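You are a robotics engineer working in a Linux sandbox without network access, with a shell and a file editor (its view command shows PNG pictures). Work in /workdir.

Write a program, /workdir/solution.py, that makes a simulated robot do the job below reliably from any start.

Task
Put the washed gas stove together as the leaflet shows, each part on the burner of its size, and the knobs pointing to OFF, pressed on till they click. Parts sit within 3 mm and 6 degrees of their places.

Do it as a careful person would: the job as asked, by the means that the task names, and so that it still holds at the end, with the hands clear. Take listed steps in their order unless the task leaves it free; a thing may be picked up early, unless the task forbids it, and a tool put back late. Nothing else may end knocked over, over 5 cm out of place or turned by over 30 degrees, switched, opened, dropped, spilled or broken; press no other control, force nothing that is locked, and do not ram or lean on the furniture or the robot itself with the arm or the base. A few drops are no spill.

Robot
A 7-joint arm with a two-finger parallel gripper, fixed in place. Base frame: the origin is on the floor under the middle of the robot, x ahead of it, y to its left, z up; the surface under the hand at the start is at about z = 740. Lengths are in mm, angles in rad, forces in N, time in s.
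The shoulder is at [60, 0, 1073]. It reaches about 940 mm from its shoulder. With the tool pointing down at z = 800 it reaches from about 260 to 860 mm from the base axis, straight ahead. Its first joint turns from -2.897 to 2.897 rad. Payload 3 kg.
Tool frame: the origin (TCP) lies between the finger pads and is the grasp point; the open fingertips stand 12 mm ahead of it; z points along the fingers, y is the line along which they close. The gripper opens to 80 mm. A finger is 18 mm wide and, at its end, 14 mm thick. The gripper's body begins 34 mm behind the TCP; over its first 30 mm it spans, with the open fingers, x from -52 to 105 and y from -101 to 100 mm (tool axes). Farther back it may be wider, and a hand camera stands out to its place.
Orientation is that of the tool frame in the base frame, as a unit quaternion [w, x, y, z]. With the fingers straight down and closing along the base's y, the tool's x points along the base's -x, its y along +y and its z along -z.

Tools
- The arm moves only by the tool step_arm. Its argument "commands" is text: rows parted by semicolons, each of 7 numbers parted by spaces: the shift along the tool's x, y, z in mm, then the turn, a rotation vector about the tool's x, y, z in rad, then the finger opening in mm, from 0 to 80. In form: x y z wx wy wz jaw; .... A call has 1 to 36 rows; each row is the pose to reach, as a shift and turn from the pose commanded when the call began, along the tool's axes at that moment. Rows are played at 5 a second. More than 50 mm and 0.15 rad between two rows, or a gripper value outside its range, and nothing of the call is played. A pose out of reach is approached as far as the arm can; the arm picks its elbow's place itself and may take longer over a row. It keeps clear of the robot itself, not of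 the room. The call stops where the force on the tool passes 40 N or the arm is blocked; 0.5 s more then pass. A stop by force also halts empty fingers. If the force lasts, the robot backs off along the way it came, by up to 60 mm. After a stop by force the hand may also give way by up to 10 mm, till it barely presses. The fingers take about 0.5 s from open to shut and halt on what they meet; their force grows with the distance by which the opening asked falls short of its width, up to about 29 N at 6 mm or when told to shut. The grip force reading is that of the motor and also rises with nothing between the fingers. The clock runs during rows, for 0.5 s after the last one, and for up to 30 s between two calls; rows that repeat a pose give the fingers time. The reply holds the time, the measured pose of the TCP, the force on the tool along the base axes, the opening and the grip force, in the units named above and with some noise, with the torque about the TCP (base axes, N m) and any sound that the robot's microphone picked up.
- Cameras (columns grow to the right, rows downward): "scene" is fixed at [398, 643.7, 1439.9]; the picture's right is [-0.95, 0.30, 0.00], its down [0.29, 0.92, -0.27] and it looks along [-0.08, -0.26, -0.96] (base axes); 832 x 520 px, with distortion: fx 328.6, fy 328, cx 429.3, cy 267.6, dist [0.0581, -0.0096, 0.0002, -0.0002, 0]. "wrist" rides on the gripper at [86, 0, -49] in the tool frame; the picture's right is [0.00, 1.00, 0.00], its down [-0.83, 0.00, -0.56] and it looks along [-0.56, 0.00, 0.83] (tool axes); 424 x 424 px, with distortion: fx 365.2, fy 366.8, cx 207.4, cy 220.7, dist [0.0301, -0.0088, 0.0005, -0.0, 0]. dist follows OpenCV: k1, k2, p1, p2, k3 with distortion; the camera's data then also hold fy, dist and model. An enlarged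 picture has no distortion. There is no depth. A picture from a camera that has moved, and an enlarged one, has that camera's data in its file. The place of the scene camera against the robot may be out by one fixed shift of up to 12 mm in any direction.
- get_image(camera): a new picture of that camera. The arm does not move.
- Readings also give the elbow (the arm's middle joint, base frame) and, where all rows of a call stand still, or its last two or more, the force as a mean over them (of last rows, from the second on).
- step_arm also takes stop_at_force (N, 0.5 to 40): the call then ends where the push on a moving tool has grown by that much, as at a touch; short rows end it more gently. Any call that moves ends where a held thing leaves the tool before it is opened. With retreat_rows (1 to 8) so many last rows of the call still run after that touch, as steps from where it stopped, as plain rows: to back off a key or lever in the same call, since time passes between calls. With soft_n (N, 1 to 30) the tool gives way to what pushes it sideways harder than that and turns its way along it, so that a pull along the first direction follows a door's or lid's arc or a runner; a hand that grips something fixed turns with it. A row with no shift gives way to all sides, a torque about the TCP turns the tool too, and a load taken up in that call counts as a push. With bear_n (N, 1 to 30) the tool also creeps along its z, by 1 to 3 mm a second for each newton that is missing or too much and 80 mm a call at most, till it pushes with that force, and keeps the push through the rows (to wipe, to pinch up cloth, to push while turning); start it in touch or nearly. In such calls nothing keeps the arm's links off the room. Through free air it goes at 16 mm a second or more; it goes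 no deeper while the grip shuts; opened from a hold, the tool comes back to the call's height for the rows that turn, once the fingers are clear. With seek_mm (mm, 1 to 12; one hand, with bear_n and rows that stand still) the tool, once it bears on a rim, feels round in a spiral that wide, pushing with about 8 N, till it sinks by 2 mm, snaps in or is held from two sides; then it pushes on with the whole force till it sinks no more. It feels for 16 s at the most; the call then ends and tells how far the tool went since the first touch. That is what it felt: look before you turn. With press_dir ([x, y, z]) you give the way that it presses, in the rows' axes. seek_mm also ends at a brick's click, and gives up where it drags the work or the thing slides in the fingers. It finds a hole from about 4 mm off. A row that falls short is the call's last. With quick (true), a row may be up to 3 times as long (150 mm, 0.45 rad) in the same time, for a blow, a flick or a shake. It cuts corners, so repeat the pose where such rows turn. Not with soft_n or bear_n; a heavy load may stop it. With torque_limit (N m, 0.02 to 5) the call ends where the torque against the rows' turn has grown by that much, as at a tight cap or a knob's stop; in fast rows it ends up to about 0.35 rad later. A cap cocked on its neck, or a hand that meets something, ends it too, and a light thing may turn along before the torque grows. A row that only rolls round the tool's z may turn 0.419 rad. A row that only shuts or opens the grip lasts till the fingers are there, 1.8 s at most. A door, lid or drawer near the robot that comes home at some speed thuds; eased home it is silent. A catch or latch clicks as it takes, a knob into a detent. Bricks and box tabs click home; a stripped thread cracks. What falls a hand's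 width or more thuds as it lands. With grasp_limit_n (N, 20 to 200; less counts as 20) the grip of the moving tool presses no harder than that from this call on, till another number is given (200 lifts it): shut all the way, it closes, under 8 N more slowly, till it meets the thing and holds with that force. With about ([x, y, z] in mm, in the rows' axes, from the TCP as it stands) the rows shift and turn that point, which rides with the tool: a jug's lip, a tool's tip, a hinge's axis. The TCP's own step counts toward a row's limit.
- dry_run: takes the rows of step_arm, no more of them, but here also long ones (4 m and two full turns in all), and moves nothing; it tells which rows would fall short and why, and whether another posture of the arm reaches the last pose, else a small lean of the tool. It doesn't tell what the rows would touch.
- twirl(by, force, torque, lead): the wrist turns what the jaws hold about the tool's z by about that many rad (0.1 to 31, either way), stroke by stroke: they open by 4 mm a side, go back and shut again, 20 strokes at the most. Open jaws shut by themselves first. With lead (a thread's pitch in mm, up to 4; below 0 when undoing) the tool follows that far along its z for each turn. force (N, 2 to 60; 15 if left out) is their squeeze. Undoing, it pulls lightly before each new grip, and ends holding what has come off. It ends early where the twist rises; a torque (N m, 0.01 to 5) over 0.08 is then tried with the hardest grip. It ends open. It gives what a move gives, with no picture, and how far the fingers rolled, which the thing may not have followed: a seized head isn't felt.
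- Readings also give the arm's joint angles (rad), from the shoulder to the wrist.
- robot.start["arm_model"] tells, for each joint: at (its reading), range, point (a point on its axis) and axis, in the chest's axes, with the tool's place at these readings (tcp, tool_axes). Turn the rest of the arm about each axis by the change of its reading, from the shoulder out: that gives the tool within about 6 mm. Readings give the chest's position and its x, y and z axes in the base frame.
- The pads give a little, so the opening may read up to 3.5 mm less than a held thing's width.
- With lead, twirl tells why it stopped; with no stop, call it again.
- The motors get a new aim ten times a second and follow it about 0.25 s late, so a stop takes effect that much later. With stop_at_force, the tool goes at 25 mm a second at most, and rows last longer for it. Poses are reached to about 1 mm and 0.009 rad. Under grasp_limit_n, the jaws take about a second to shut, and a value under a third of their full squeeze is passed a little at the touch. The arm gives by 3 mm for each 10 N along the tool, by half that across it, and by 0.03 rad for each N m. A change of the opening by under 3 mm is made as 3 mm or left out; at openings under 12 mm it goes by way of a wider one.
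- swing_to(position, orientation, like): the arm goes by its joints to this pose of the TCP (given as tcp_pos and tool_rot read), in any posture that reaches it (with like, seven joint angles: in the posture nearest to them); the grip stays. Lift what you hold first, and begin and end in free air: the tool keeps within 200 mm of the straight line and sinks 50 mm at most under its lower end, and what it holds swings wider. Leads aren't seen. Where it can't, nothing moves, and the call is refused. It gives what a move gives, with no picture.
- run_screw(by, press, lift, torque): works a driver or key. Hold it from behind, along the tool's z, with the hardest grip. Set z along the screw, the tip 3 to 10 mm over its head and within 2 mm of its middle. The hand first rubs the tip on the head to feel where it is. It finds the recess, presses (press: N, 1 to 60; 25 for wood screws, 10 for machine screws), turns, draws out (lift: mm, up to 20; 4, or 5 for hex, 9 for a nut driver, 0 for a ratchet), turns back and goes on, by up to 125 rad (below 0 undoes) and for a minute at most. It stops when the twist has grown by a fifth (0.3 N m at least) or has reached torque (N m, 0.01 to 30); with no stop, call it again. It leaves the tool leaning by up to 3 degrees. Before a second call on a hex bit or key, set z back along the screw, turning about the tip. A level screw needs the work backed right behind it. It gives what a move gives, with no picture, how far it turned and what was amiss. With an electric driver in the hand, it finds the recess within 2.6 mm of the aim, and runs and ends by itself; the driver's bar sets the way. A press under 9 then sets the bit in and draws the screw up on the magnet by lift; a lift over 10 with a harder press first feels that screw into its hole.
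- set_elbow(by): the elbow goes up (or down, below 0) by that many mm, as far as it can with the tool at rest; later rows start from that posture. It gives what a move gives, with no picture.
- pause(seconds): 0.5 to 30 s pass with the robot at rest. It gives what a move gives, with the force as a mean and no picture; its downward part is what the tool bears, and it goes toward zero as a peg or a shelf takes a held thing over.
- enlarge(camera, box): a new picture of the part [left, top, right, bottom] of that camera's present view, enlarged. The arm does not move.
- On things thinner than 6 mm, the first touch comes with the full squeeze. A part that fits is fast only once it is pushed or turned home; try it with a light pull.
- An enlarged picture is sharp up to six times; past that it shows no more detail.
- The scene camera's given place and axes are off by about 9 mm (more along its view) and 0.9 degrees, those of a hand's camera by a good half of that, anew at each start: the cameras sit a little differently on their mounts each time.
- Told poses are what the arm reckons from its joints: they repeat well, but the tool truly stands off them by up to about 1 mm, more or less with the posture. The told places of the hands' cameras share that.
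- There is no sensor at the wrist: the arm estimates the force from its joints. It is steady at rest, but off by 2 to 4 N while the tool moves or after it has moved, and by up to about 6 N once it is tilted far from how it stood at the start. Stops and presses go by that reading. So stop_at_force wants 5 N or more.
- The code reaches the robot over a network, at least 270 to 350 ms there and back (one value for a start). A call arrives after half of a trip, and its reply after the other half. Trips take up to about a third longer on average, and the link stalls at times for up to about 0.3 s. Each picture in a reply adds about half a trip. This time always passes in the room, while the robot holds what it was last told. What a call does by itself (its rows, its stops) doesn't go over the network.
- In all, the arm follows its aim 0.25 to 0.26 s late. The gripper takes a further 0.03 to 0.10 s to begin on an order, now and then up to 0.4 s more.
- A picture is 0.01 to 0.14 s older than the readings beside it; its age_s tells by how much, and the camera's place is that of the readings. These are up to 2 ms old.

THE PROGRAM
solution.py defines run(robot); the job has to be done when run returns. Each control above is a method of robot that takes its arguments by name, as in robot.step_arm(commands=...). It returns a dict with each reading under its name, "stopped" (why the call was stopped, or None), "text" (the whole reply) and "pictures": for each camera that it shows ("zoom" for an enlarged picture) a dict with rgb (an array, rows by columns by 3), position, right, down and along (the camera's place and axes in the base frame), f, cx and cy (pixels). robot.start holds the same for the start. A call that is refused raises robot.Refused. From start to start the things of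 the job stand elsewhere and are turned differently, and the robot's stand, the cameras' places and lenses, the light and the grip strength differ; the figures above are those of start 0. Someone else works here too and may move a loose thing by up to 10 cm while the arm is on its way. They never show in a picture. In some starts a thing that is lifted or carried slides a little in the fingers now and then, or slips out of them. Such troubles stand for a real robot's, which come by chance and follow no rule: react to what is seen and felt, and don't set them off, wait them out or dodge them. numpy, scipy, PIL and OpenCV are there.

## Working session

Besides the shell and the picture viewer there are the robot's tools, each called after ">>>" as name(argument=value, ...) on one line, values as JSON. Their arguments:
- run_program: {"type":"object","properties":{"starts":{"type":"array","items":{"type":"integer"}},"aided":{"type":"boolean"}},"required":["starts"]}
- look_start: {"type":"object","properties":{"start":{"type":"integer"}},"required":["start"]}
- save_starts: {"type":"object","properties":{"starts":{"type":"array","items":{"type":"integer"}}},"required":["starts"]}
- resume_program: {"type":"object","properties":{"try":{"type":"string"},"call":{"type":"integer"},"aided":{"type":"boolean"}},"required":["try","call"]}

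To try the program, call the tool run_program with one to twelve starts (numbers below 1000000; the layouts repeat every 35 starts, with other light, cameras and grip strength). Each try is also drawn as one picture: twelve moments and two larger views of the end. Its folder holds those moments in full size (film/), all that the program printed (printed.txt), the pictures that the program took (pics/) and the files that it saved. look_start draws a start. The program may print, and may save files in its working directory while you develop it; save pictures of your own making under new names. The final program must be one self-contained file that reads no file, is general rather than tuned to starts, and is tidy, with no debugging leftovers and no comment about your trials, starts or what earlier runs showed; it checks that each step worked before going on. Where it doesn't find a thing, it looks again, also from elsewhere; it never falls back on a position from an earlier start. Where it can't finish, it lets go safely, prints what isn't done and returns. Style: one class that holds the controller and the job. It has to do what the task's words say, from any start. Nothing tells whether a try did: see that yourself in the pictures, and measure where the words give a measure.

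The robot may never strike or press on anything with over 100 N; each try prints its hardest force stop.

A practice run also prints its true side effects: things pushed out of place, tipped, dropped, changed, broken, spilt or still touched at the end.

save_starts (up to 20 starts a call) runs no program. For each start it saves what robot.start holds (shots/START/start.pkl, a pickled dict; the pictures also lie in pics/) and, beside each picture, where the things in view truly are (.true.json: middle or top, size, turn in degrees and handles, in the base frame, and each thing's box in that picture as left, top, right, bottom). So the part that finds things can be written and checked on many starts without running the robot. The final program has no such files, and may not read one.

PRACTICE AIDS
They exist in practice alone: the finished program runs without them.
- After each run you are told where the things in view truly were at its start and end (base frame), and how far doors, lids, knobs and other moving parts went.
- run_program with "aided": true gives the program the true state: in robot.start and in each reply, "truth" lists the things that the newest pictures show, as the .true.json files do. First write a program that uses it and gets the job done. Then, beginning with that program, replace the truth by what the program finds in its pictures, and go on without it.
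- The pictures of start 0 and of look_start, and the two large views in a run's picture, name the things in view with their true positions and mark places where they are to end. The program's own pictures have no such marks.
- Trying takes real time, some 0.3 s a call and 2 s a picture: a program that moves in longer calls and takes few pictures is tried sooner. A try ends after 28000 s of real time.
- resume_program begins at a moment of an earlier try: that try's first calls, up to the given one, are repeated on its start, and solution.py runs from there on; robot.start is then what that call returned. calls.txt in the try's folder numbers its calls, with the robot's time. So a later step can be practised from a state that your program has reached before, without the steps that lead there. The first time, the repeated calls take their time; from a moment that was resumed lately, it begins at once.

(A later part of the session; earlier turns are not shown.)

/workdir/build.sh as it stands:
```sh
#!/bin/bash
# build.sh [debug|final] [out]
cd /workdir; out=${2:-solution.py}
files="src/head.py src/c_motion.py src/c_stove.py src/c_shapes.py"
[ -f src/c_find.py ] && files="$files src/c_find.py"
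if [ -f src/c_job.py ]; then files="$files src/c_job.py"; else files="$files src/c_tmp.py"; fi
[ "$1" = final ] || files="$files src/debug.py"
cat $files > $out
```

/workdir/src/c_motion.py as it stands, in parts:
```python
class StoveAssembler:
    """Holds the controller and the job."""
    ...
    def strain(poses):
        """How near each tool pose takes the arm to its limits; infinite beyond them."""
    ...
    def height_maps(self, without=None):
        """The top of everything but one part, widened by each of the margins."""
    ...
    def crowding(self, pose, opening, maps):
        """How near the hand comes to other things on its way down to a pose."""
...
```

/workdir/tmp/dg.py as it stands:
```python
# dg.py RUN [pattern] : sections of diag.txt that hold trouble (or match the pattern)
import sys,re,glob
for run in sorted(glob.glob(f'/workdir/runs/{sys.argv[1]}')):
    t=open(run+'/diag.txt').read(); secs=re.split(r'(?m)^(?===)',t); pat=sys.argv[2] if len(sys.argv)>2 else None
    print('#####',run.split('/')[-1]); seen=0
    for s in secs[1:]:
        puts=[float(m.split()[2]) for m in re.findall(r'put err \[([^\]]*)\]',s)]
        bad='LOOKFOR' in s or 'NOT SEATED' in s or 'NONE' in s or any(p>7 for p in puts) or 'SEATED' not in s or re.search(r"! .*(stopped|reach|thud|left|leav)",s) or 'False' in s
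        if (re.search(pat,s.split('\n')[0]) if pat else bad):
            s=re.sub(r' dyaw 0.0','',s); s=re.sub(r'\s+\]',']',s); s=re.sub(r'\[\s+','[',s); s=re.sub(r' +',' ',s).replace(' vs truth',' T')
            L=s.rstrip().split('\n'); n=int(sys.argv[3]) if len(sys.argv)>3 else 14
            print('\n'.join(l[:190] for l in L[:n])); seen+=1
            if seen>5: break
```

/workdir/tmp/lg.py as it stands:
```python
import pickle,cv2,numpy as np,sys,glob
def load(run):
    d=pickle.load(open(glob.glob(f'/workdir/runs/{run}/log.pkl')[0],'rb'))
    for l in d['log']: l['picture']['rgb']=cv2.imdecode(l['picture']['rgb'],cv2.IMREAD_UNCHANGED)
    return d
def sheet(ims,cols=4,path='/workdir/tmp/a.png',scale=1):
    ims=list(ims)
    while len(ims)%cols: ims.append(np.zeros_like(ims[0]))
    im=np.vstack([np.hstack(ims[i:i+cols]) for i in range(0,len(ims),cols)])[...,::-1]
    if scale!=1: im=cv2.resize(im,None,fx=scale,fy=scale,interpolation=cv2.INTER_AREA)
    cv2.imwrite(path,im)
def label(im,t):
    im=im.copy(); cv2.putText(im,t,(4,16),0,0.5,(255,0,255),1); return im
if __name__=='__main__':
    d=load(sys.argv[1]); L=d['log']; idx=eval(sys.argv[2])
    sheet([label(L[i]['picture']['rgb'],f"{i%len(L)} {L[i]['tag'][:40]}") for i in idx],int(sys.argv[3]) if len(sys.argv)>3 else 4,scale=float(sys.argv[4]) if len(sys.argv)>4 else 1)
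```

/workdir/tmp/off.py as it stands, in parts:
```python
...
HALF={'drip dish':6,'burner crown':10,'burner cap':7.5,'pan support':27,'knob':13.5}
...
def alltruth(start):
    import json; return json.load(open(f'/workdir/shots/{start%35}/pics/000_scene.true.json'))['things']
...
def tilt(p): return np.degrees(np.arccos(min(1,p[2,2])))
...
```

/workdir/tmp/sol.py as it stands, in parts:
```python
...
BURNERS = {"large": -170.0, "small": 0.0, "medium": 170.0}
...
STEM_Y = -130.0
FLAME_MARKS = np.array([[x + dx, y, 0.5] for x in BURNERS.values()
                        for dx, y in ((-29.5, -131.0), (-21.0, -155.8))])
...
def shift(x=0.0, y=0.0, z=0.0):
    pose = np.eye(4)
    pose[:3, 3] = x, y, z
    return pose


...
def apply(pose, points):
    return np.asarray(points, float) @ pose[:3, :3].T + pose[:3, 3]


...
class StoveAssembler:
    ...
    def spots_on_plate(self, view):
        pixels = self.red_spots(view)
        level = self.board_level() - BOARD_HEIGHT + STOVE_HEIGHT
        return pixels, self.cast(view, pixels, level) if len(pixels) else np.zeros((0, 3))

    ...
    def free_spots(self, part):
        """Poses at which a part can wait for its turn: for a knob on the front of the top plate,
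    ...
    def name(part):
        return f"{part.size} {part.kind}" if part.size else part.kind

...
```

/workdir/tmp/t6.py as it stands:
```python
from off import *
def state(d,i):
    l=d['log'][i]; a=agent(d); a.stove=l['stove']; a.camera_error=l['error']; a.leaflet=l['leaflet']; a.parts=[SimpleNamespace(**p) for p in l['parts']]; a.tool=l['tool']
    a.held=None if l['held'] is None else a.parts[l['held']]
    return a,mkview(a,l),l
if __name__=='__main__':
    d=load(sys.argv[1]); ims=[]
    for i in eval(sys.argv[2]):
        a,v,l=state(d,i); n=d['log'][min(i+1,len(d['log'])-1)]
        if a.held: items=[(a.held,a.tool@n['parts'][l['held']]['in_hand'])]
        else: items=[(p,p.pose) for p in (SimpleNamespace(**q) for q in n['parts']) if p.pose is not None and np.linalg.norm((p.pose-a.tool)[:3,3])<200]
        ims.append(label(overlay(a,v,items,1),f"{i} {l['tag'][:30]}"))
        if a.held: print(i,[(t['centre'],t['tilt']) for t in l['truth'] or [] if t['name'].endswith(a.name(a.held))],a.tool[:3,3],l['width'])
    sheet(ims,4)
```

```bash
cd /workdir/tmp && python lg.py 018_start5 "[88,92,101,107,93,103]" 3 1 && cat ../runs/018_start5/printed.txt | tail -5; ls ../runs/018_start5; sed -n 240,250p ../runs/018_start5/calls.txt | cut -c1-250
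```

```text
 The stove is put together. ['catch medium drip dish x1', 'catch knob x4', 'aside x1', 'catch knob x1']
calls 335 pics 112 sim 841.5 cpu 50
calls.txt
diag.txt
film
film.png
log.pkl
pics
printed.txt
solution.py
240 632.9 s step_arm
241 633.2 s get_image
242 635.4 s step_arm
243 637.9 s step_arm
244 639.9 s step_arm
245 640.2 s get_image
246 642.4 s step_arm
247 644.5 s step_arm
248 646.5 s step_arm
249 646.8 s get_image
250 649.0 s step_arm
```

View /workdir/tmp/a.png

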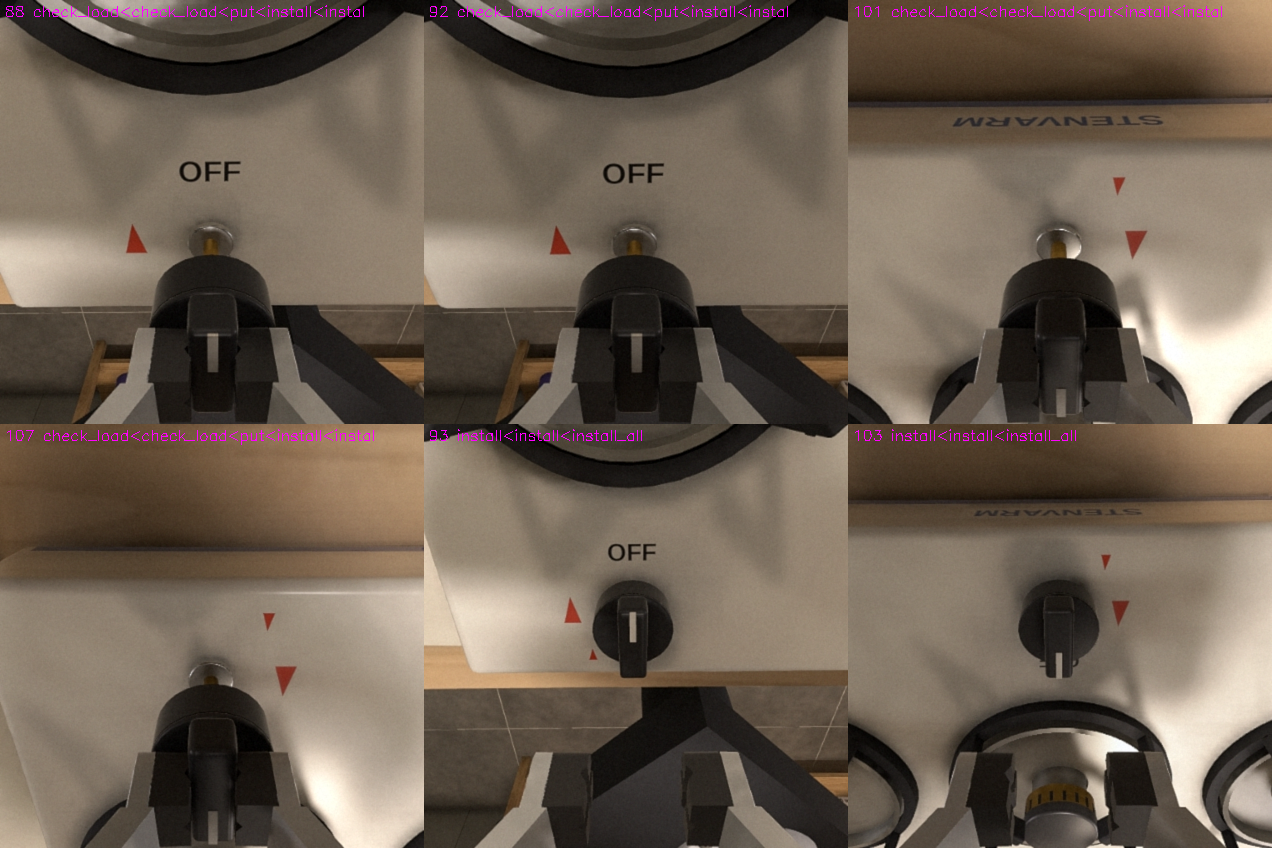

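```bash
cd /workdir/tmp && cat off.py; ../build.sh debug tmp/sol.py; cat > t12.py <<'E'
from t6 import *
import glob
np.set_printoptions(suppress=True,precision=2,linewidth=200)
rows=[]
for g in sys.argv[1:]:
  for r in sorted(glob.glob('/workdir/runs/'+g)):
    d=load(r.split('/')[-1]); L=d['log']
    for i,l in enumerate(L[:-1]):
        if l['held'] is None or l['held']<12 or '<put<install' not in l['tag']: continue
        a,v,l=state(d,i); part=a.held; n=L[i+1]; part.in_hand=n['parts'][l['held']]['in_hand']
        c=apply(a.tool@part.in_hand,[0,0,0]); loc=apply(np.linalg.inv(a.stove),c); bx=min(BURNERS.values(),key=lambda x:abs(x-loc[0]))
        stem=apply(a.stove,[bx,STEM_Y,0])
        T=[t for t in l['truth'] if t['name'].endswith('knob')]; t=min(T,key=lambda t:np.linalg.norm(c-t['centre']))
        ends=[t2 for m in L[i+1:] for t2 in m['truth'] if t2['name'].endswith('knob') and np.linalg.norm(np.array(t2['centre'])[:2]-stem[:2])<5 and t2['centre'][2]<825]
        if not ends: continue
        true=(np.array(t['centre'])-ends[-1]['centre'])*[1,1,0]
        px,sp=a.spots_on_plate(v); marks=apply(a.stove,FLAME_MARKS); off=(sp[:,None]-marks).reshape(-1,3); off=off[np.linalg.norm(off,axis=1)<5]
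        c=apply(a.tool@part.in_hand,[0,0,13.5])
        R=a.tool[:3,:3].T; e0=R@((c-stem)*[1,1,0]-true); e1=R@((c-stem-off.mean(0))*[1,1,0]-true) if len(off) else e0*np.nan
        print(r[-11:],i,'true',(R@true)[:2],'err now',e0[:2],'with mark',e1[:2],len(off),'in_hand',part.in_hand[:3,3]); rows.append(np.r_[e0[:2],e1[:2]])
rows=np.array(rows); print(np.nanmean(rows,0),np.nanstd(rows,0))
E
OMP_NUM_THREADS=1 python t12.py "015*" "017*" "018*"
```

```text
import sys,time; sys.path.insert(0,'/workdir/tmp')
from lg import *
from sol import *
import sol
KIND={'drip dish':'drip dish','burner crown':'burner crown','burner cap':'burner cap','pan support':'pan support','stove knob':'knob'}
HALF={'drip dish':6,'burner crown':10,'burner cap':7.5,'pan support':27,'knob':13.5}
class Rb: start=pickle.load(open('/workdir/shots/0/start.pkl','rb'))
def agent(d,l=None):
    a=StoveAssembler(Rb); a.stove=d['stove']; a.camera_error=d['error']; a.mount=d['log'][0]['mount']; a.leaflet=a.stove@shift(0,125,-66); return a
def mkview(a,l):
    a.width=l['width']; return a.view_of(l['picture'])
def tparts(truth):
    out=[]
    for t in truth:
        for k,v in KIND.items():
            if t['name'].endswith(k):
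                size=t['name'].split()[0] if t['name']!=k else None
                pose=shift(*t['centre'])@turn(z=t['yaw']*DEG)@shift(z=-HALF[v])
                out.append(SimpleNamespace(kind=v,size=size,pose=pose,tilt=t['tilt'],t=t))
    return out
def alltruth(start):
    import json; return json.load(open(f'/workdir/shots/{start%35}/pics/000_scene.true.json'))['things']
def overlay(a,view,items,sc=2,crop=None):
    im=cv2.resize(view.rgb,None,fx=sc,fy=sc,interpolation=cv2.INTER_CUBIC)
    im[cv2.resize((~view.free).astype(np.uint8),None,fx=sc,fy=sc,interpolation=0)>0]//=2
    for part,pose in items:
        sh=a.shape(part); cam=np.linalg.inv(pose)@a.camera(view); sight=cam[:3,3]-sh.points
        shown=sum(np.sum(f*sight,1)>0 for f in sh.faces); ok=(shown==1)|((shown==2)&(sh.styles>1))
        for u in a.project(view,cam,sh.points[ok]): cv2.circle(im,(int((u[0]+.5)*sc),int((u[1]+.5)*sc)),0 if sc<2 else 1,(0,255,0),-1)
    return im
def tilt(p): return np.degrees(np.arccos(min(1,p[2,2])))
def yawof(p): return np.degrees(np.arctan2(p[1,0]-p[0,1],p[0,0]+p[1,1]))
015_start16 158 true [0. 0.] err now [-0.5   0.33] with mark [-0.18  0.13] 2 in_hand [-3.09  0.11 28.39]
015_start16 162 true [0. 0.] err now [-0.04 -0.01] with mark [ 0.19 -0.18] 2 in_hand [-4.11  0.16 28.35]
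015_start16 166 true [ 0.7  -0.71] err now [-0.41  0.01] with mark [-0.09  0.08] 2 in_hand [-0.91 -0.03 26.91]
/017_start0 77 true [0. 0.] err now [-1.21  0.2 ] with mark [-0.75 -0.01] 2 in_hand [-3.47  0.07 28.83]
/017_start0 81 true [-0.01  1.41] err now [-0.57 -0.96] with mark [-0.19 -1.22] 2 in_hand [-2.7  -0.1  28.72]
/017_start0 88 true [0. 0.] err now [-0.45 -0.05] with mark [-0.28 -0.41] 2 in_hand [-3.65  0.13 28.89]
017_start19 79 true [-0.71 -0.7 ] err now [-0.01  0.58] with mark [0.51 0.34] 2 in_hand [-4.18  0.01 27.96]
017_start19 83 true [-0.71  0.7 ] err now [-0.11 -0.82] with mark [ 0.35 -0.91] 2 in_hand [-3.65 -0.33 27.67]
017_start19 91 true [ 1.41 -0.  ] err now [-1.28 -0.42] with mark [-0.84 -0.43] 2 in_hand [-3.79  0.   29.15]
017_start19 92 true [2.11 0.7 ] err now [-0.9  -0.73] with mark [-0.79 -0.84] 2 in_hand [-3.35 -0.01 29.45]
/017_start6 76 true [ 1.41 -1.41] err now [-0.37  0.94] with mark [0.44 0.1 ] 1 in_hand [ 0.59  0.44 28.94]
/017_start6 83 true [-0.71  0.7 ] err now [ 0.26 -0.13] with mark [ 0.63 -0.14] 2 in_hand [-1.13  0.39 26.9 ]
/017_start6 90 true [ 0.01 -1.41] err now [0.11 0.95] with mark [-0.02  0.69] 2 in_hand [-3.22  0.46 29.11]
/018_start1 101 true [0. 0.] err now [-0.25  0.46] with mark [0.08 0.27] 2 in_hand [-4.45 -0.08 29.04]
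/018_start1 110 true [1.41 0.01] err now [-0.75 -0.27] with mark [-0.56 -0.22] 2 in_hand [-3.06 -0.5  29.53]
/018_start1 119 true [ 0.71 -0.7 ] err now [-0.01 -0.12] with mark [-0.   -0.16] 2 in_hand [-3.25 -0.13 29.  ]
018_start18 89 true [1.41 0.02] err now [-0.43  0.06] with mark [ 0.   -0.27] 2 in_hand [-2.89  0.18 27.62]
018_start18 99 true [0. 0.] err now [-0.4   0.31] with mark [-0.03  0.11] 2 in_hand [-3.21  0.28 27.84]
/018_start2 109 true [0. 0.] err now [-0.51 -0.02] with mark [-0.51 -0.26] 2 in_hand [-2.61 -0.69 29.47]
/018_start2 118 true [ 0.71 -0.7 ] err now [-0.71  0.43] with mark [-0.59  0.36] 2 in_hand [-2.7  -0.66 28.86]
/018_start2 123 true [-0.7  -0.71] err now [0.89 0.84] with mark [1.27 0.47] 2 in_hand [-2.38 -0.3  30.54]
/018_start2 124 true [-1.42 -1.4 ] err now [0.98 0.69] with mark [1.05 0.29] 2 in_hand [-2.22 -0.32 30.85]
/018_start2 125 true [-0.7  -0.71] err now [0.59 0.41] with mark [0.79 0.11] 2 in_hand [-2.53 -0.36 30.71]
/018_start2 126 true [-0.71 -0.7 ] err now [0.53 0.3 ] with mark [ 0.98 -0.06] 2 in_hand [-2.53 -0.29 30.84]
/018_start3 94 true [1.41 0.01] err now [-1.45 -0.04] with mark [-1.23 -0.17] 2 in_hand [-3.73 -0.34 28.8 ]
/018_start3 99 true [ 0.71 -0.7 ] err now [-0.66  0.78] with mark [-0.28  0.53] 2 in_hand [-3.12 -0.19 28.19]
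/018_start3 108 true [2.12 0.72] err now [-1.87  0.04] with mark [-1.49 -0.31] 2 in_hand [-0.28 -0.25 27.51]
/018_start5 88 true [0. 0.] err now [-0.86  0.46] with mark [-0.23  0.29] 1 in_hand [ 0.06  0.22 27.79]
/018_start5 89 true [ 0.01 -1.41] err now [-1.18  0.87] with mark [-0.33  0.88] 1 in_hand [-0.06  0.04 27.82]
/018_start5 90 true [ 1.41 -0.01] err now [-1.61  0.22] with mark [-1.04  0.24] 1 in_hand [-0.    0.18 27.78]
/018_start5 91 true [1.41 0.01] err now [-1.21  0.33] with mark [-0.63 -0.05] 1 in_hand [-0.16  0.28 27.86]
/018_start5 92 true [ 1.41 -0.01] err now [-1.34  0.55] with mark [-0.77  0.35] 1 in_hand [ 0.04  0.26 28.08]
/018_start5 101 true [0.71 0.71] err now [-0.79 -1.21] with mark [-0.29 -0.79] 2 in_hand [-0.83 -0.45 26.7 ]
/018_start5 102 true [1.42 1.41] err now [-0.43 -0.57] with mark [ 0.17 -0.25] 2 in_hand [-0.61 -0.24 26.62]
/018_start5 107 true [0.7  0.71] err now [-0.61 -0.92] with mark [-0.45 -0.47] 2 in_hand [-3.88 -0.16 28.1 ]
/018_start7 90 true [-0.99  0.01] err now [-0.08 -0.2 ] with mark [ 0.12 -0.38] 2 in_hand [-2.84 -0.4  27.84]
/018_start7 99 true [0.99 0.  ] err now [-1.04  0.18] with mark [-0.65 -0.35] 2 in_hand [-3.67 -0.17 27.97]
/018_start7 108 true [1.   0.01] err now [-0.88  0.07] with mark [-0.55 -0.3 ] 2 in_hand [ 0.38 -0.22 27.89]
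/018_start7 109 true [ 1. -1.] err now [-0.76  0.8 ] with mark [-0.37  0.45] 2 in_hand [ 0.49 -0.21 27.8 ]
/018_start8 85 true [1.41 0.01] err now [-1.5   0.08] with mark [-1.31 -0.23] 1 in_hand [ 2.95  0.23 28.32]
/018_start8 90 true [ 0.01 -1.41] err now [-0.2   0.55] with mark [0.24 0.69] 2 in_hand [-2.82  0.44 27.87]
/018_start8 99 true [ 0.72 -0.7 ] err now [-0.6   0.75] with mark [-0.24  0.78] 2 in_hand [ 0.18  0.28 27.04]
[-0.54  0.14 -0.19 -0.03] [0.64 0.54 0.62 0.46]
```

```bash
cd /workdir/tmp && cat > t13.py <<'E'
from t6 import *
np.set_printoptions(suppress=True,precision=2,linewidth=200)
d=load('018_start18'); L=d['log']
for i,l in enumerate(L):
    T=[(t['centre'],t['tilt'],t['yaw']) for t in l['truth'] or [] if t['name'].endswith('knob') and t['centre'][0]>800]
    if T and (i<30 or i%8==0): print(i,l['tag'][:30],T)
print([ (t['name'],t['centre'],t.get('size')) for t in alltruth(18) if 'knob' in t['name'] or 'board' in t['name'] or 'mat' in t['name'] or 'stove' in t['name']])
a,v,l=state(d,len(L)-1); part=[p for p in a.parts if not p.burner][0]; print(part.pose, tilt(part.pose), a.stove)
maps,grips=a.height_maps(part),a.grips(part,False)
picks=np.array([part.pose@g.pose for g in grips]); s=a.strain(picks); s2=a.strain(picks@shift(z=-70))
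print(np.isfinite(s).sum(),(np.isfinite(s)&np.isfinite(s2)).sum())
for i in np.flatnonzero(np.isfinite(s))[:40]: print(grips[i].width,round(grips[i].cost,1),round(s[i],1),round(s2[i],1),picks[i][:3,2],a.crowding(picks[i],grips[i].opening,maps))
print(len(a.free_spots(part)))
E
OMP_NUM_THREADS=1 python t13.py; python lg.py 018_start18 "[-1,-2,-3,-4]" 4 1
```

```text
0 look_at<find_stove [([909.0, 196.0, 758.0], 19, -55.0), ([887.0, 74.0, 761.0], 0, -60.0)]
1 look_at<find_stove [([909.0, 196.0, 758.0], 19, -55.0), ([887.0, 74.0, 761.0], 0, -60.0)]
2 look_at<calibrate<calibrate [([909.0, 196.0, 758.0], 19, -55.0), ([887.0, 74.0, 761.0], 0, -60.0)]
3 look_at<calibrate<calibrate [([909.0, 196.0, 758.0], 19, -55.0), ([887.0, 74.0, 761.0], 0, -60.0)]
4 look_at<calibrate<calibrate [([909.0, 196.0, 758.0], 19, -55.0), ([887.0, 74.0, 761.0], 0, -60.0)]
5 look_at<calibrate<calibrate [([909.0, 196.0, 758.0], 19, -55.0), ([887.0, 74.0, 761.0], 0, -60.0)]
6 look_at<calibrate<calibrate [([909.0, 196.0, 758.0], 19, -55.0), ([887.0, 74.0, 761.0], 0, -60.0)]
7 look_at<calibrate<calibrate [([909.0, 196.0, 758.0], 19, -55.0), ([887.0, 74.0, 761.0], 0, -60.0)]
8 look_at<calibrate<calibrate [([909.0, 196.0, 758.0], 19, -55.0), ([887.0, 74.0, 761.0], 0, -60.0)]
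9 look_at<calibrate<calibrate [([909.0, 196.0, 758.0], 19, -55.0), ([887.0, 74.0, 761.0], 0, -60.0)]
10 look_at<calibrate<calibrate [([909.0, 196.0, 758.0], 19, -55.0), ([887.0, 74.0, 761.0], 0, -60.0)]
11 look_at<calibrate<calibrate [([909.0, 196.0, 758.0], 19, -55.0), ([887.0, 74.0, 761.0], 0, -60.0)]
12 look_at<calibrate<calibrate [([909.0, 196.0, 758.0], 19, -55.0), ([887.0, 74.0, 761.0], 0, -60.0)]
13 look_at<survey<survey [([909.0, 196.0, 758.0], 19, -55.0), ([887.0, 74.0, 761.0], 0, -60.0)]
14 look_at<survey<survey [([909.0, 196.0, 758.0], 19, -55.0), ([887.0, 74.0, 761.0], 0, -60.0)]
15 look_at<survey<survey [([909.0, 196.0, 758.0], 19, -55.0), ([887.0, 74.0, 761.0], 0, -60.0)]
16 look_at<survey<survey [([909.0, 196.0, 758.0], 19, -55.0), ([887.0, 74.0, 761.0], 0, -60.0)]
17 look_at<survey<survey [([909.0, 196.0, 758.0], 19, -55.0), ([887.0, 74.0, 761.0], 0, -60.0)]
18 look_at<survey<survey [([909.0, 196.0, 758.0], 19, -55.0), ([887.0, 74.0, 761.0], 0, -60.0)]
19 look_at<survey<survey [([909.0, 196.0, 758.0], 19, -55.0), ([887.0, 74.0, 761.0], 0, -60.0)]
20 look_at<survey<survey [([909.0, 196.0, 758.0], 19, -55.0), ([887.0, 74.0, 761.0], 0, -60.0)]
21 look_at<survey<survey [([909.0, 196.0, 758.0], 19, -55.0), ([887.0, 74.0, 761.0], 0, -60.0)]
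22 approach<take<install<install< [([909.0, 196.0, 758.0], 19, -55.0), ([887.0, 74.0, 761.0], 0, -60.0)]
23 still_there<still_there<take<i [([909.0, 196.0, 758.0], 19, -55.0), ([887.0, 74.0, 761.0], 0, -60.0)]
24 check_load<check_load<take<ins [([909.0, 196.0, 758.0], 19, -55.0), ([887.0, 74.0, 761.0], 0, -60.0)]
25 check_load<check_load<put<inst [([909.0, 196.0, 758.0], 19, -55.0), ([887.0, 74.0, 761.0], 0, -60.0)]
26 install<install<install_all [([909.0, 196.0, 758.0], 19, -55.0), ([887.0, 74.0, 761.0], 0, -60.0)]
27 approach<take<install<install< [([909.0, 196.0, 758.0], 19, -55.0), ([887.0, 74.0, 761.0], 0, -60.0)]
28 still_there<still_there<take<i [([909.0, 196.0, 758.0], 19, -55.0), ([887.0, 74.0, 761.0], 0, -60.0)]
29 check_load<check_load<take<ins [([909.0, 196.0, 758.0], 18, -55.0), ([887.0, 74.0, 761.0], 0, -60.0)]
32 approach<take<install<install< [([909.0, 196.0, 758.0], 18, -55.0), ([887.0, 74.0, 761.0], 0, -60.0)]
40 check_load<check_load<put<inst [([909.0, 196.0, 758.0], 18, -55.0), ([887.0, 74.0, 761.0], 0, -60.0)]
48 still_there<still_there<take<i [([909.0, 196.0, 758.0], 18, -55.0), ([887.0, 74.0, 761.0], 0, -60.0)]
56 install<install<install_all [([909.0, 196.0, 758.0], 18, -55.0), ([887.0, 74.0, 761.0], 0, -60.0)]
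64 check_load<check_load<take<ins [([909.0, 196.0, 758.0], 18, -55.0), ([887.0, 74.0, 761.0], 0, -60.0)]
72 approach<take<install<install< [([909.0, 196.0, 758.0], 18, -55.0), ([887.0, 74.0, 761.0], 0, -60.0)]
80 check_load<check_load<put<inst [([909.0, 196.0, 758.0], 18, -55.0), ([887.0, 74.0, 761.0], 0, -60.0)]
88 check_load<check_load<take<ins [([909.0, 196.0, 758.0], 18, -55.0)]
96 approach<take<install<install< [([909.0, 196.0, 758.0], 18, -55.0)]
104 look_at<install_all [([909.0, 196.0, 758.0], 18, -55.0)]
[('gas stove', [536.0, 293.0, 782.0], [520.0, 288.0, 84.0]), ('stove knob', [385.0, 591.0, 761.0], [36.0, 36.0, 27.0]), ('stove knob', [909.0, 196.0, 758.0], [36.0, 36.0, 27.0]), ('stove knob', [887.0, 74.0, 761.0], [36.0, 36.0, 27.0])]
[[  0.44   0.84   0.31 901.6 ]
 [ -0.89   0.36   0.29 195.79]
 [  0.13  -0.4    0.91 747.4 ]
 [  0.     0.     0.     1.  ]] 24.94564603429452 [[  0.71   0.7    0.   553.44]
 [ -0.7    0.71   0.   312.58]
 [  0.     0.     1.   806.29]
 [  0.     0.     0.     1.  ]]
0 0
45
```

View /workdir/tmp/a.png

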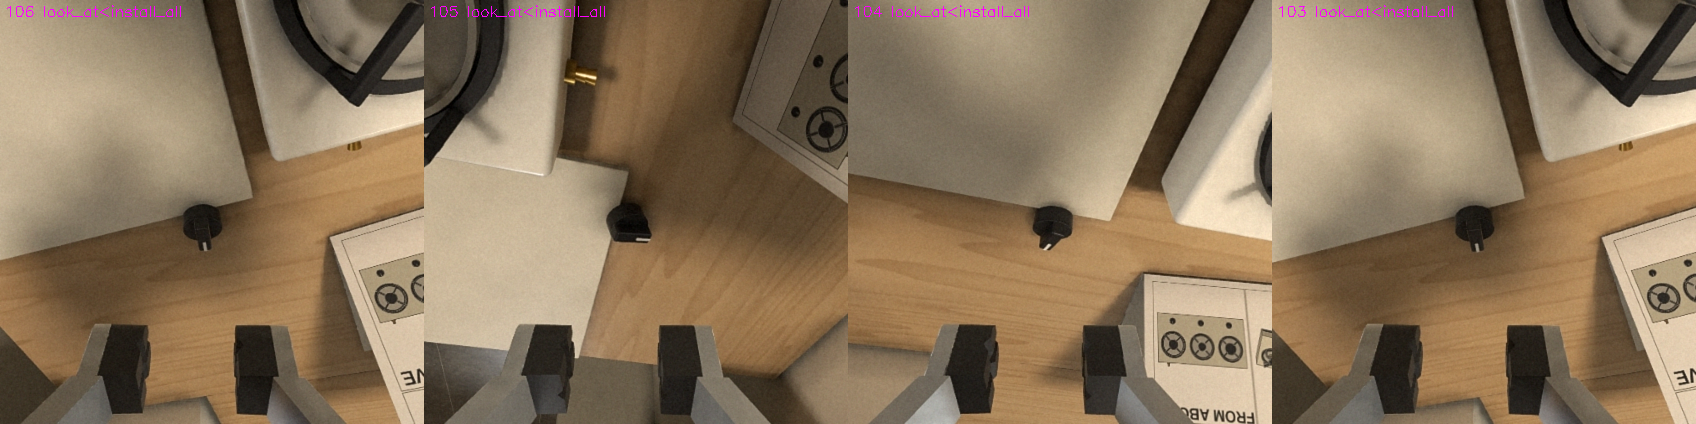

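```bash
cd /workdir/tmp && for r in ../runs/017* ../runs/018*; do echo $r $(head -1 $r/printed.txt | cut -c1-300); done; python dg.py "018_start3" "cap" 22 | cut -c1-170 | head -50
```

```text
../runs/017_start0 The stove is put together. ['FAIL large burner cap x1', 'aside x1']
../runs/017_start10 Not done: small burner cap, pan support, pan support, pan support, knob, knob, knob ['catch large drip dish x2', 'catch small drip dish x1', 'FAIL small burner cap x7']
../runs/017_start19 The stove is put together. ['lookfor small drip dish x1', 'FAIL small drip dish x1', 'aside x1', 'FAIL knob x1', 'aside x1', 'catch knob x1']
../runs/017_start6 The stove is put together. ['lookfor large drip dish x1', 'FAIL large drip dish x1', 'catch knob x1', 'aside x2']
../runs/018_start1 The stove is put together. ['moved medium burner crown x1', 'FAIL medium burner crown x1', 'lookfor medium burner crown x1', 'FAIL medium burner crown x1', 'aside x1', 'lookfor knob x1', 'FAIL knob x1', 'aside x2']
../runs/018_start18 Not done: knob ['aside x1', 'room knob x1', 'aside x1', 'FAIL knob x1', 'aside x1', 'room knob x1', 'aside x1', 'FAIL knob x1', 'room knob x1', 'aside x1', 'FAIL knob x1', 'room knob x1', 'aside x1', 'FAIL knob x1', 'room knob x1', 'aside x1', 'FAIL knob x1', 'room knob x1', 'aside x1', 'FAIL knob
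../runs/018_start2 The stove is put together. ['lookfor medium drip dish x1', 'lookfor medium burner cap x1', 'FAIL medium burner cap x1', 'lookfor pan support x1', 'FAIL pan support x1', 'lookfor knob x1', 'FAIL knob x1', 'aside x2', 'catch knob x3']
../runs/018_start3 The stove is put together. ['lookfor small burner cap x1', 'FAIL small burner cap x1', 'catch medium burner cap x2', 'catch small burner cap x1', 'aside x1', 'catch knob x1']
../runs/018_start4 Not done: large drip dish, large burner crown, small burner crown, medium burner crown, large burner cap, small burner cap, medium burner cap, pan support, pan support, pan support, knob, knob, knob ['FAIL large drip dish x1', 'lookfor large drip dish x1', 'FAIL large drip dish x5', 'catch large dr
../runs/018_start5 The stove is put together. ['catch medium drip dish x1', 'catch knob x4', 'aside x1', 'catch knob x1']
../runs/018_start7 The stove is put together. ['lookfor large burner cap x1', 'FAIL large burner cap x1', 'aside x2', 'catch knob x1']
../runs/018_start8 The stove is put together. ['aside x1']
##### 018_start3
== large burner cap large [411. 10. -58.] call 134
 plan c2.3 lean 0->0 w66 yaw 11->-75
 locate pic 52 q 0.88 moved [0.4 0.3 0.1] T [0.6 -0.6 0.8] tilt 0.3/0
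 still pic 53 True q 0.82 
 load pic 54 True w 64.8 q 0.91/0.91 off [-0. -0.4 -0.2] [0.1 -0.4 0.1] T [0.8 -1.2 1.2] tilt 0.8/0
 load pic 55 True w 64.8 q 0.87/0.87 off [0.3 -0.2 -0.4] [0.4 -0.6 0.1] T [0.9 -0.7 0.8] tilt 0.2/1
 put err [0.4 0.7 3.6] F [-1.8 1.4 -0.1] w 64.8
 locate pic 56 q 0.81 moved [0.9 0.9 0.] T [1.3 -0. 1.] tilt 0.3/0
 misplacement [1.2 0. 0.3 0.]
 SEATED T [0.5 -0.9 1.] tilt 0.0/0
== small burner cap small [327. 81. -58.] call 149
 plan c2.5 lean 10->10 w46 yaw 167->94
 locate pic 57 q 0.81 moved [-1.2 0.2 -0.3] T [-0.4 -1. 0.6] tilt 0.3/0
 still pic 58 True q 0.60 
 load pic 59 True w 44.5 q 0.74/0.74 off [0.1 -0.6 -0.8] [-0.1 -0.2 0.2] T [-0.2 -0. 0.9] tilt 0.4/0
 ! 159 travel put ['stopped in row 3: the held thing left the tool; the commanded pose is now the measured one'] [720. 155. 842.]
 LOOKFOR small burner cap pic 60
 found [329. 81. -59.] T [1. -1.3 0.4] tilt 0.1/0
 load pic 60 False w 0.0 q 0.95/0.96 off [0.1 -0.6 -0.8] [-0.1 -0.2 0.2]
== medium burner cap medium [315. 1. -58.] call 165
 plan c4.1 lean 10->10 w56 yaw 140->83
 locate pic 62 q 0.88 moved [-2. 1.3 -1.8] T [-2.3 0.5 -1.1] tilt 3.3/0
 still pic 63 True q 0.84 
 load pic 64 True w 54.8 q 0.63/0.63 off [-1.1 0.2 -1.] [-0.8 0.1 -0.1] T [-2.8 0.6 -0.2] tilt 2.9/0
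 load pic 65 True w 54.8 q 0.84/0.84 off [-1.2 -0.1 -1.3] [-1.1 -0.1 -0.1] T [-0.4 2.1 0.3] tilt 0.4/3
 put err [0. -0.4 7.8] F [0.2 1.6 0.8] w 54.8
 load pic 66 True w 54.8 q 0.80/0.88 off [0.5 -0.3 -3.] [-1.6 -0.7 -0.1] T [0.3 0.3 1.1] tilt 0.8/2
 put err [-0.1 0.7 8.9] F [0.1 1.9 -0.3] w 54.8
 load pic 67 True w 54.8 q 0.89/0.89 off [0.8 -0.2 -2.9] [-1.8 -0.9 -0.1] T [0.4 0.1 1.2] tilt 0.2/2
 put err [-0.1 -0.3 3.5] F [-0.3 1.6 0.2] w 54.8
 locate pic 68 q 0.71 moved [0.1 0.6 0.6] T [0.3 -0.5 1.6] tilt 0.4/0
 misplacement [0.7 0.6 0.4 0.]
 SEATED T [0.1 -1.1 1.] tilt 0.0/0
== small burner cap small [328. 81. -59.] call 188
 plan c2.5 lean 10->10 w46 yaw 152->94
 locate pic 69 q 0.86 moved [-1.1 -0.1 0.] T [-0.5 -1.1 0.4] tilt 0.3/0
 still pic 70 True q 0.83 
 load pic 71 True w 44.5 q 0.68/0.69 off [-0.7 -0.3 -0.9] [-0.3 0.2 -0.] T [-0.9 -0.8 -0.3] tilt 0.7/0
 load pic 72 True w 44.2 q 0.16/0.86 off [3.6 -0. 0.1] [-0.5 -0.5 -0.] T [2.3 -2.1 2.8] tilt 0.8/1
 put err [0.3 -0. 11.] F [1.7 -0.1 -0.3] w 44.2
 load pic 73 True w 44.2 q 0.69/0.72 off [3.4 -0.2 0.1] [-0.4 -0.6 -0.] T [2.3 -2.7 2.5] tilt 0.3/1
 put err [-0.2 0. 5.] F [0.2 2. 0.1] w 44.2
 locate pic 74 q 0.78 moved [-1.1 2.5 -0.8] T [-0.3 0.5 0.2] tilt 0.1/0
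 misplacement [2.7 -0.8 0.1 0.]
 locate pic 75 q 0.76 moved [-0.8 2.4 -0.5] T [0. 0.4 0.5] tilt 0.0/0
 misplacement [2.5 -0.5 0. 0.]
 SEATED T [0.8 -2. 1.] tilt 0.0/0
```

```bash
cd /workdir/tmp && cat > t14.py <<'E'
from t6 import *
import glob
np.set_printoptions(suppress=True,precision=1,linewidth=200)
for g in sys.argv[1:]:
  for r in sorted(glob.glob('/workdir/runs/'+g)):
    try: d=pickle.load(open(r+'/log.pkl','rb'))
    except Exception: continue
    L=d['log']; ref=None
    for i,l in enumerate(L[:-1]):
        if l.get('held') is None or not l['truth']: ref=None; continue
        part=SimpleNamespace(**l['parts'][l['held']]); nm=StoveAssembler.name(part)
        T=[t for t in l['truth'] if t['name'].endswith(nm)]
        if not T: continue
        t=min(T,key=lambda t:np.linalg.norm(l['tool'][:3,3]-t['centre'])); p=apply(np.linalg.inv(l['tool']),t['centre'])
        if ref is None:
            k=L[i-1]; T0=[q for q in k['truth'] if q['name'].endswith(nm)]
            ref=apply(part.in_hand,[0,0,HALF[part.kind]])
        dd=p-ref
        if np.linalg.norm(dd)>2.6 and np.linalg.norm(dd)<25:
            est=apply(L[i+1]['parts'][l['held']]['in_hand'],[0,0,HALF[part.kind]])
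            print(r[-11:],i,nm,l['tag'].split('<')[2][:5],'slide',dd,'g',l['tool'][2,:3]*-1,'tilt',t['tilt'],'est err',est-p); ref=p
E
python t14.py "013*" "014*" "015*" "017*" "018*" | cut -c1-170
```

```text
014_start16 23 large drip dish take slide [-5.8  1.3  1.9] g [-0.   0.2  1. ] tilt 1 est err [ 5.8 -1.3 -1.9]
014_start16 26 large drip dish take slide [ 3.6 -0.1  1.5] g [-0.   0.2  1. ] tilt 1 est err [-3.6  0.1 -1.5]
014_start16 29 large drip dish take slide [9.9 0.5 2. ] g [-0.   0.2  1. ] tilt 1 est err [-3.3 -1.2  1.8]
014_start16 33 small drip dish take slide [-2.4  1.3  2.3] g [-0.   0.2  1. ] tilt 1 est err [ 2.4 -1.3 -2.3]
014_start16 36 small drip dish take slide [-1.2  1.8  3.1] g [-0.   0.1  1. ] tilt 2 est err [ 1.2 -1.8 -3.1]
014_start16 39 small drip dish take slide [2.7 0.6 3.4] g [0.  0.1 1. ] tilt 2 est err [-2.7 -0.6 -3.4]
014_start16 42 small drip dish take slide [10.  -1.4  2.7] g [ 0.  -0.2  1. ] tilt 2 est err [-10.    1.4  -2.7]
014_start16 45 small drip dish take slide [3.4 0.8 2.4] g [-0.  -0.2  1. ] tilt 1 est err [-3.4 -0.8 -2.4]
014_start16 48 small drip dish take slide [9.8 1.1 2.7] g [-0.   0.2  1. ] tilt 1 est err [-9.8 -1.1 -2.7]
015_start16 23 large drip dish take slide [-8.6  1.7  2.7] g [-0.   0.2  1. ] tilt 1 est err [ 0.6 -0.1 -2.7]
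015_start16 27 small drip dish take slide [2.5 0.3 3.2] g [-0.   0.2  1. ] tilt 2 est err [-0.1 -1.1 -1.6]
015_start16 31 medium drip dish take slide [ 6.2 -1.4  2.6] g [-0.  -0.2  1. ] tilt 1 est err [ 0.7 -0.  -2.6]
015_start16 62 large burner cap take slide [ 3.4  0.4 -0.6] g [-0.1 -0.   1. ] tilt 9 est err [-6.3 -0.8  0.6]
015_start16 77 large burner cap take slide [ 4.  -0.2 -1.3] g [-0.1 -0.   1. ] tilt 9 est err [-5.4  0.7  0.3]
015_start16 96 large burner cap take slide [ 3.6 -0.5  0.7] g [-0.1 -0.   1. ] tilt 0 est err [-3.8  0.4 -1.2]
015_start16 110 large burner cap take slide [ 3.2 -0.3 -0.6] g [-0.1 -0.   1. ] tilt 9 est err [-4.4  0.9 -0.7]
015_start16 127 small burner cap put slide [ 2.6 -1.1 -0.1] g [-0. -0.  1.] tilt 9 est err [-7.   1.2  0.2]
/017_start0 26 large drip dish take slide [-5.4  2.5  0.9] g [0.  0.2 1. ] tilt 1 est err [ 2.9  0.4 -2.1]
/017_start0 34 medium drip dish take slide [ 3.2 -1.5  1.8] g [-0.  -0.2  1. ] tilt 1 est err [ 0.6  0.2 -1.5]
/017_start0 60 large burner cap take slide [ 2.4  0.3 -1.8] g [-0.  0.  1.] tilt 0 est err [-1.5 -0.2  2.1]
017_start10 26 large drip dish take slide [-5.   1.   1.6] g [-0.   0.2  1. ] tilt 1 est err [ 2.5  1.2 -2.8]
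017_start10 32 small drip dish take slide [ 9.3 -2.   2.4] g [ 0.  -0.2  1. ] tilt 2 est err [ 1.7  0.5 -1.8]
017_start10 33 small drip dish put slide [ 0.3 -0.9  7.2] g [ 0.  -0.2  1. ] tilt 5 est err [ 2.4 -0.6 -3.3]
017_start10 36 medium drip dish take slide [3.1 1.  3.7] g [-0.  -0.2  1. ] tilt 2 est err [-0.4  0.3 -1.9]
017_start19 26 large drip dish take slide [-9.9  1.7  0.8] g [0.  0.2 1. ] tilt 1 est err [-1.4 -1.3 -0.2]
017_start19 34 medium drip dish take slide [ 6.6 -1.6  1.4] g [ 0.  -0.2  1. ] tilt 1 est err [ 0.9  0.7 -1.3]
017_start19 39 small drip dish put slide [ 2.4 -0.7  0.8] g [-0.  -0.2  1. ] tilt 1 est err [-0.7  0.6  0.1]
/017_start6 27 small drip dish take slide [ 8.5 -0.9  2.9] g [-0.  -0.2  1. ] tilt 1 est err [-0.6  0.3 -2.5]
/017_start6 31 medium drip dish take slide [ 1.8 -1.7  3.1] g [-0.  -0.1  1. ] tilt 2 est err [-0.4  0.7 -2. ]
/017_start6 35 large drip dish take slide [-3.5 -2.4  2. ] g [ 0.  -0.2  1. ] tilt 1 est err [-0.9  1.9 -2.1]
/017_start6 51 large burner cap take slide [ 3.1  1.  -0.2] g [-0.  0.  1.] tilt 0 est err [-0.7 -0.2 -1.5]
/017_start6 52 large burner cap put slide [ 0.4 -0.1  6.4] g [-0. -0.  1.] tilt 0 est err [ 0.6 -0.2 -2.1]
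/018_start1 27 large drip dish take slide [4.4 0.9 1.2] g [-0.  -0.2  1. ] tilt 1 est err [-1.  -0.4 -0.3]
/018_start1 32 small drip dish take slide [-8.3 -1.6  1. ] g [ 0.  -0.2  1. ] tilt 1 est err [ 0.4  0.  -0.8]
/018_start1 37 medium drip dish take slide [-4.7  2.1  0.2] g [-0.   0.2  1. ] tilt 1 est err [ 0.  -0.4 -0.8]
/018_start1 65 large burner cap put slide [ 2.5  0.  -1.6] g [-0.  0.  1.] tilt 1 est err [-0.8  0.5  0.1]
/018_start1 90 pan support put slide [2.4 0.2 1.9] g [0.2 0.  1. ] tilt 4 est err [-2.5 -1.  -2.5]
018_start18 24 large drip dish take slide [-5.9  1.3  1.2] g [-0.3  0.2  0.9] tilt 3 est err [ 0.  -0.  -1.6]
018_start18 29 small drip dish take slide [5.5 1.2 0.9] g [0.  0.2 1. ] tilt 1 est err [-1.2  1.1 -1. ]
018_start18 34 medium drip dish take slide [-3.9 -1.3  2.6] g [-0.  -0.2  1. ] tilt 2 est err [-0.4  0.4 -1.6]
018_start18 55 large burner cap put slide [ 2.6 -0.3 -0.6] g [0.2 0.  1. ] tilt 1 est err [-2.1  0.8 -0.3]
018_start18 64 medium burner cap take slide [ 2.5  2.  -0.7] g [0.2 0.  1. ] tilt 0 est err [-2.2 -1.   0.2]
018_start18 84 knob take slide [ 1.4 -2.  -2.2] g [ 0.3 -0.   0.9] tilt 0 est err [-1.4  1.8  1.7]
/018_start2 28 large drip dish put slide [-1.3  1.9  1.3] g [0.  0.2 1. ] tilt 1 est err [ 0.5 -0.7 -1.3]
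/018_start2 32 small drip dish take slide [ 3.7 -0.7 -0.8] g [ 0.  -0.2  1. ] tilt 1 est err [-1.2 -0.1  0.8]
/018_start2 39 medium drip dish take slide [-8.6 -2.   1.3] g [ 0.  -0.2  1. ] tilt 1 est err [ 0.1 -0.  -1. ]
/018_start2 75 medium burner cap put slide [ 2.5 -0.4 -0.7] g [0.2 0.  1. ] tilt 1 est err [-2.1  0.3  0.6]
/018_start2 122 knob take slide [ 0.8 -0.6  3.7] g [-0.1  0.   1. ] tilt 1 est err [ 0.8 -0.3 -2.1]
/018_start3 24 large drip dish take slide [-1.7  2.7  1.5] g [0.  0.2 1. ] tilt 0 est err [ 0.7 -1.7 -2.1]
/018_start3 25 large drip dish put slide [ 1.  -0.3  5.6] g [-0.   0.2  1. ] tilt 4 est err [-0.   0.1 -1.6]
/018_start3 29 small drip dish take slide [-3.1 -1.   1.6] g [ 0.  -0.2  1. ] tilt 1 est err [ 0.3 -0.8 -2.2]
/018_start3 30 small drip dish put slide [-1.3 -2.1  8.4] g [-0.  -0.2  1. ] tilt 4 est err [ 1.  -0.3 -1.7]
/018_start3 34 medium drip dish take slide [ 4.6 -1.2  1.6] g [-0.  -0.2  1. ] tilt 1 est err [ 0.5 -0.7 -1.7]
/018_start3 39 large burner crown take slide [2.4 1.1 1.6] g [-0.3  0.   0.9] tilt 0 est err [-1.3 -1.1 -1.2]
/018_start3 72 small burner cap put slide [ 1.4 -0.   3.9] g [0.2 0.  1. ] tilt 1 est err [ 2.6 -0.1 -3.3]
/018_start3 89 pan support put slide [0.4 0.  4.7] g [-0.  0.  1.] tilt 6 est err [-0.3 -1.  -0.5]
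/018_start4 27 large drip dish take slide [-5.3  1.9  1.4] g [-0.   0.2  1. ] tilt 1 est err [ 2.3 -0.5 -2.4]
/018_start4 44 small drip dish put slide [-2.4 -0.4  2.4] g [ 0.  -0.2  1. ] tilt 2 est err [ 1.1  0.4 -1.9]
/018_start4 48 medium drip dish take slide [-9.9 -2.6  1.3] g [-0.  -0.2  1. ] tilt 1 est err [-0.8  0.6 -0.8]
/018_start4 55 large drip dish take slide [-10.1   2.    2.2] g [0.  0.2 1. ] tilt 1 est err [ 1.  -0.4 -2.3]
/018_start4 71 large drip dish take slide [10.6  1.1  1.8] g [-0.   0.2  1. ] tilt 1 est err [-0.2 -0.3 -1.8]
/018_start4 87 large drip dish take slide [-10.2   2.2   1.3] g [0.  0.2 1. ] tilt 1 est err [-0.  -0.9 -1.3]
/018_start4 88 large drip dish put slide [-0.  -0.7  3. ] g [-0.   0.2  1. ] tilt 3 est err [ 1.1 -0.2 -1.9]
/018_start4 108 large drip dish put slide [-2.1  0.3  2.2] g [0.  0.2 1. ] tilt 2 est err [ 0.7 -0.2 -1.9]
/018_start4 131 large drip dish put slide [ 4.7 -1.4  2.3] g [ 0.  -0.2  1. ] tilt 2 est err [ 1.9  1.1 -2.3]
/018_start4 135 large drip dish take slide [ 8.1 -1.6  1.5] g [ 0.  -0.2  1. ] tilt 1 est err [ 0.7  0.5 -1.3]
/018_start4 147 large drip dish put slide [-0.4 -1.4  8.5] g [-0.  -0.2  1. ] tilt 4 est err [ 8.8  1.1 -9.6]
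/018_start5 27 large drip dish take slide [4.  2.3 2.2] g [-0.   0.2  1. ] tilt 2 est err [-0.1 -1.5 -2.2]
/018_start5 32 small drip dish take slide [ 5.6 -2.   2.8] g [ 0.  -0.2  1. ] tilt 1 est err [-0.4 -0.  -2. ]
/018_start5 37 medium drip dish take slide [ 5.8 -1.5  1.6] g [-0.  -0.2  1. ] tilt 1 est err [-0.7 -0.1 -1.7]
/018_start5 42 large burner crown take slide [ 2.2 -0.8  1.5] g [-0.2 -0.   1. ] tilt 0 est err [-1.2  0.2 -1.6]
/018_start7 25 large drip dish take slide [ 7.6 -0.8  3.7] g [-0.2 -0.2  1. ] tilt 2 est err [ 0.1 -0.1 -2.3]
/018_start7 30 small drip dish take slide [3.9 2.1 1.7] g [0.  0.2 1. ] tilt 1 est err [ 0.4 -0.3 -1.3]
/018_start7 31 small drip dish put slide [0.2 0.8 8.7] g [0.  0.2 1. ] tilt 5 est err [ 1.4  0.3 -2.6]
/018_start7 35 medium drip dish take slide [-11.1  -2.4   0.8] g [-0.  -0.2  1. ] tilt 1 est err [-0.2  0.3 -1.1]
/018_start8 24 large drip dish take slide [-4.6  2.   1.9] g [-0.   0.2  1. ] tilt 1 est err [-0.2 -0.5 -2.2]
/018_start8 34 medium drip dish take slide [-6.2 -1.5  1.2] g [-0.  -0.2  1. ] tilt 1 est err [-0.3  1.1 -0.9]
/018_start8 54 large burner cap take slide [ 2.8 -0.5 -0.7] g [-0. -0.  1.] tilt 0 est err [-1.4  0.8 -0.6]
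```

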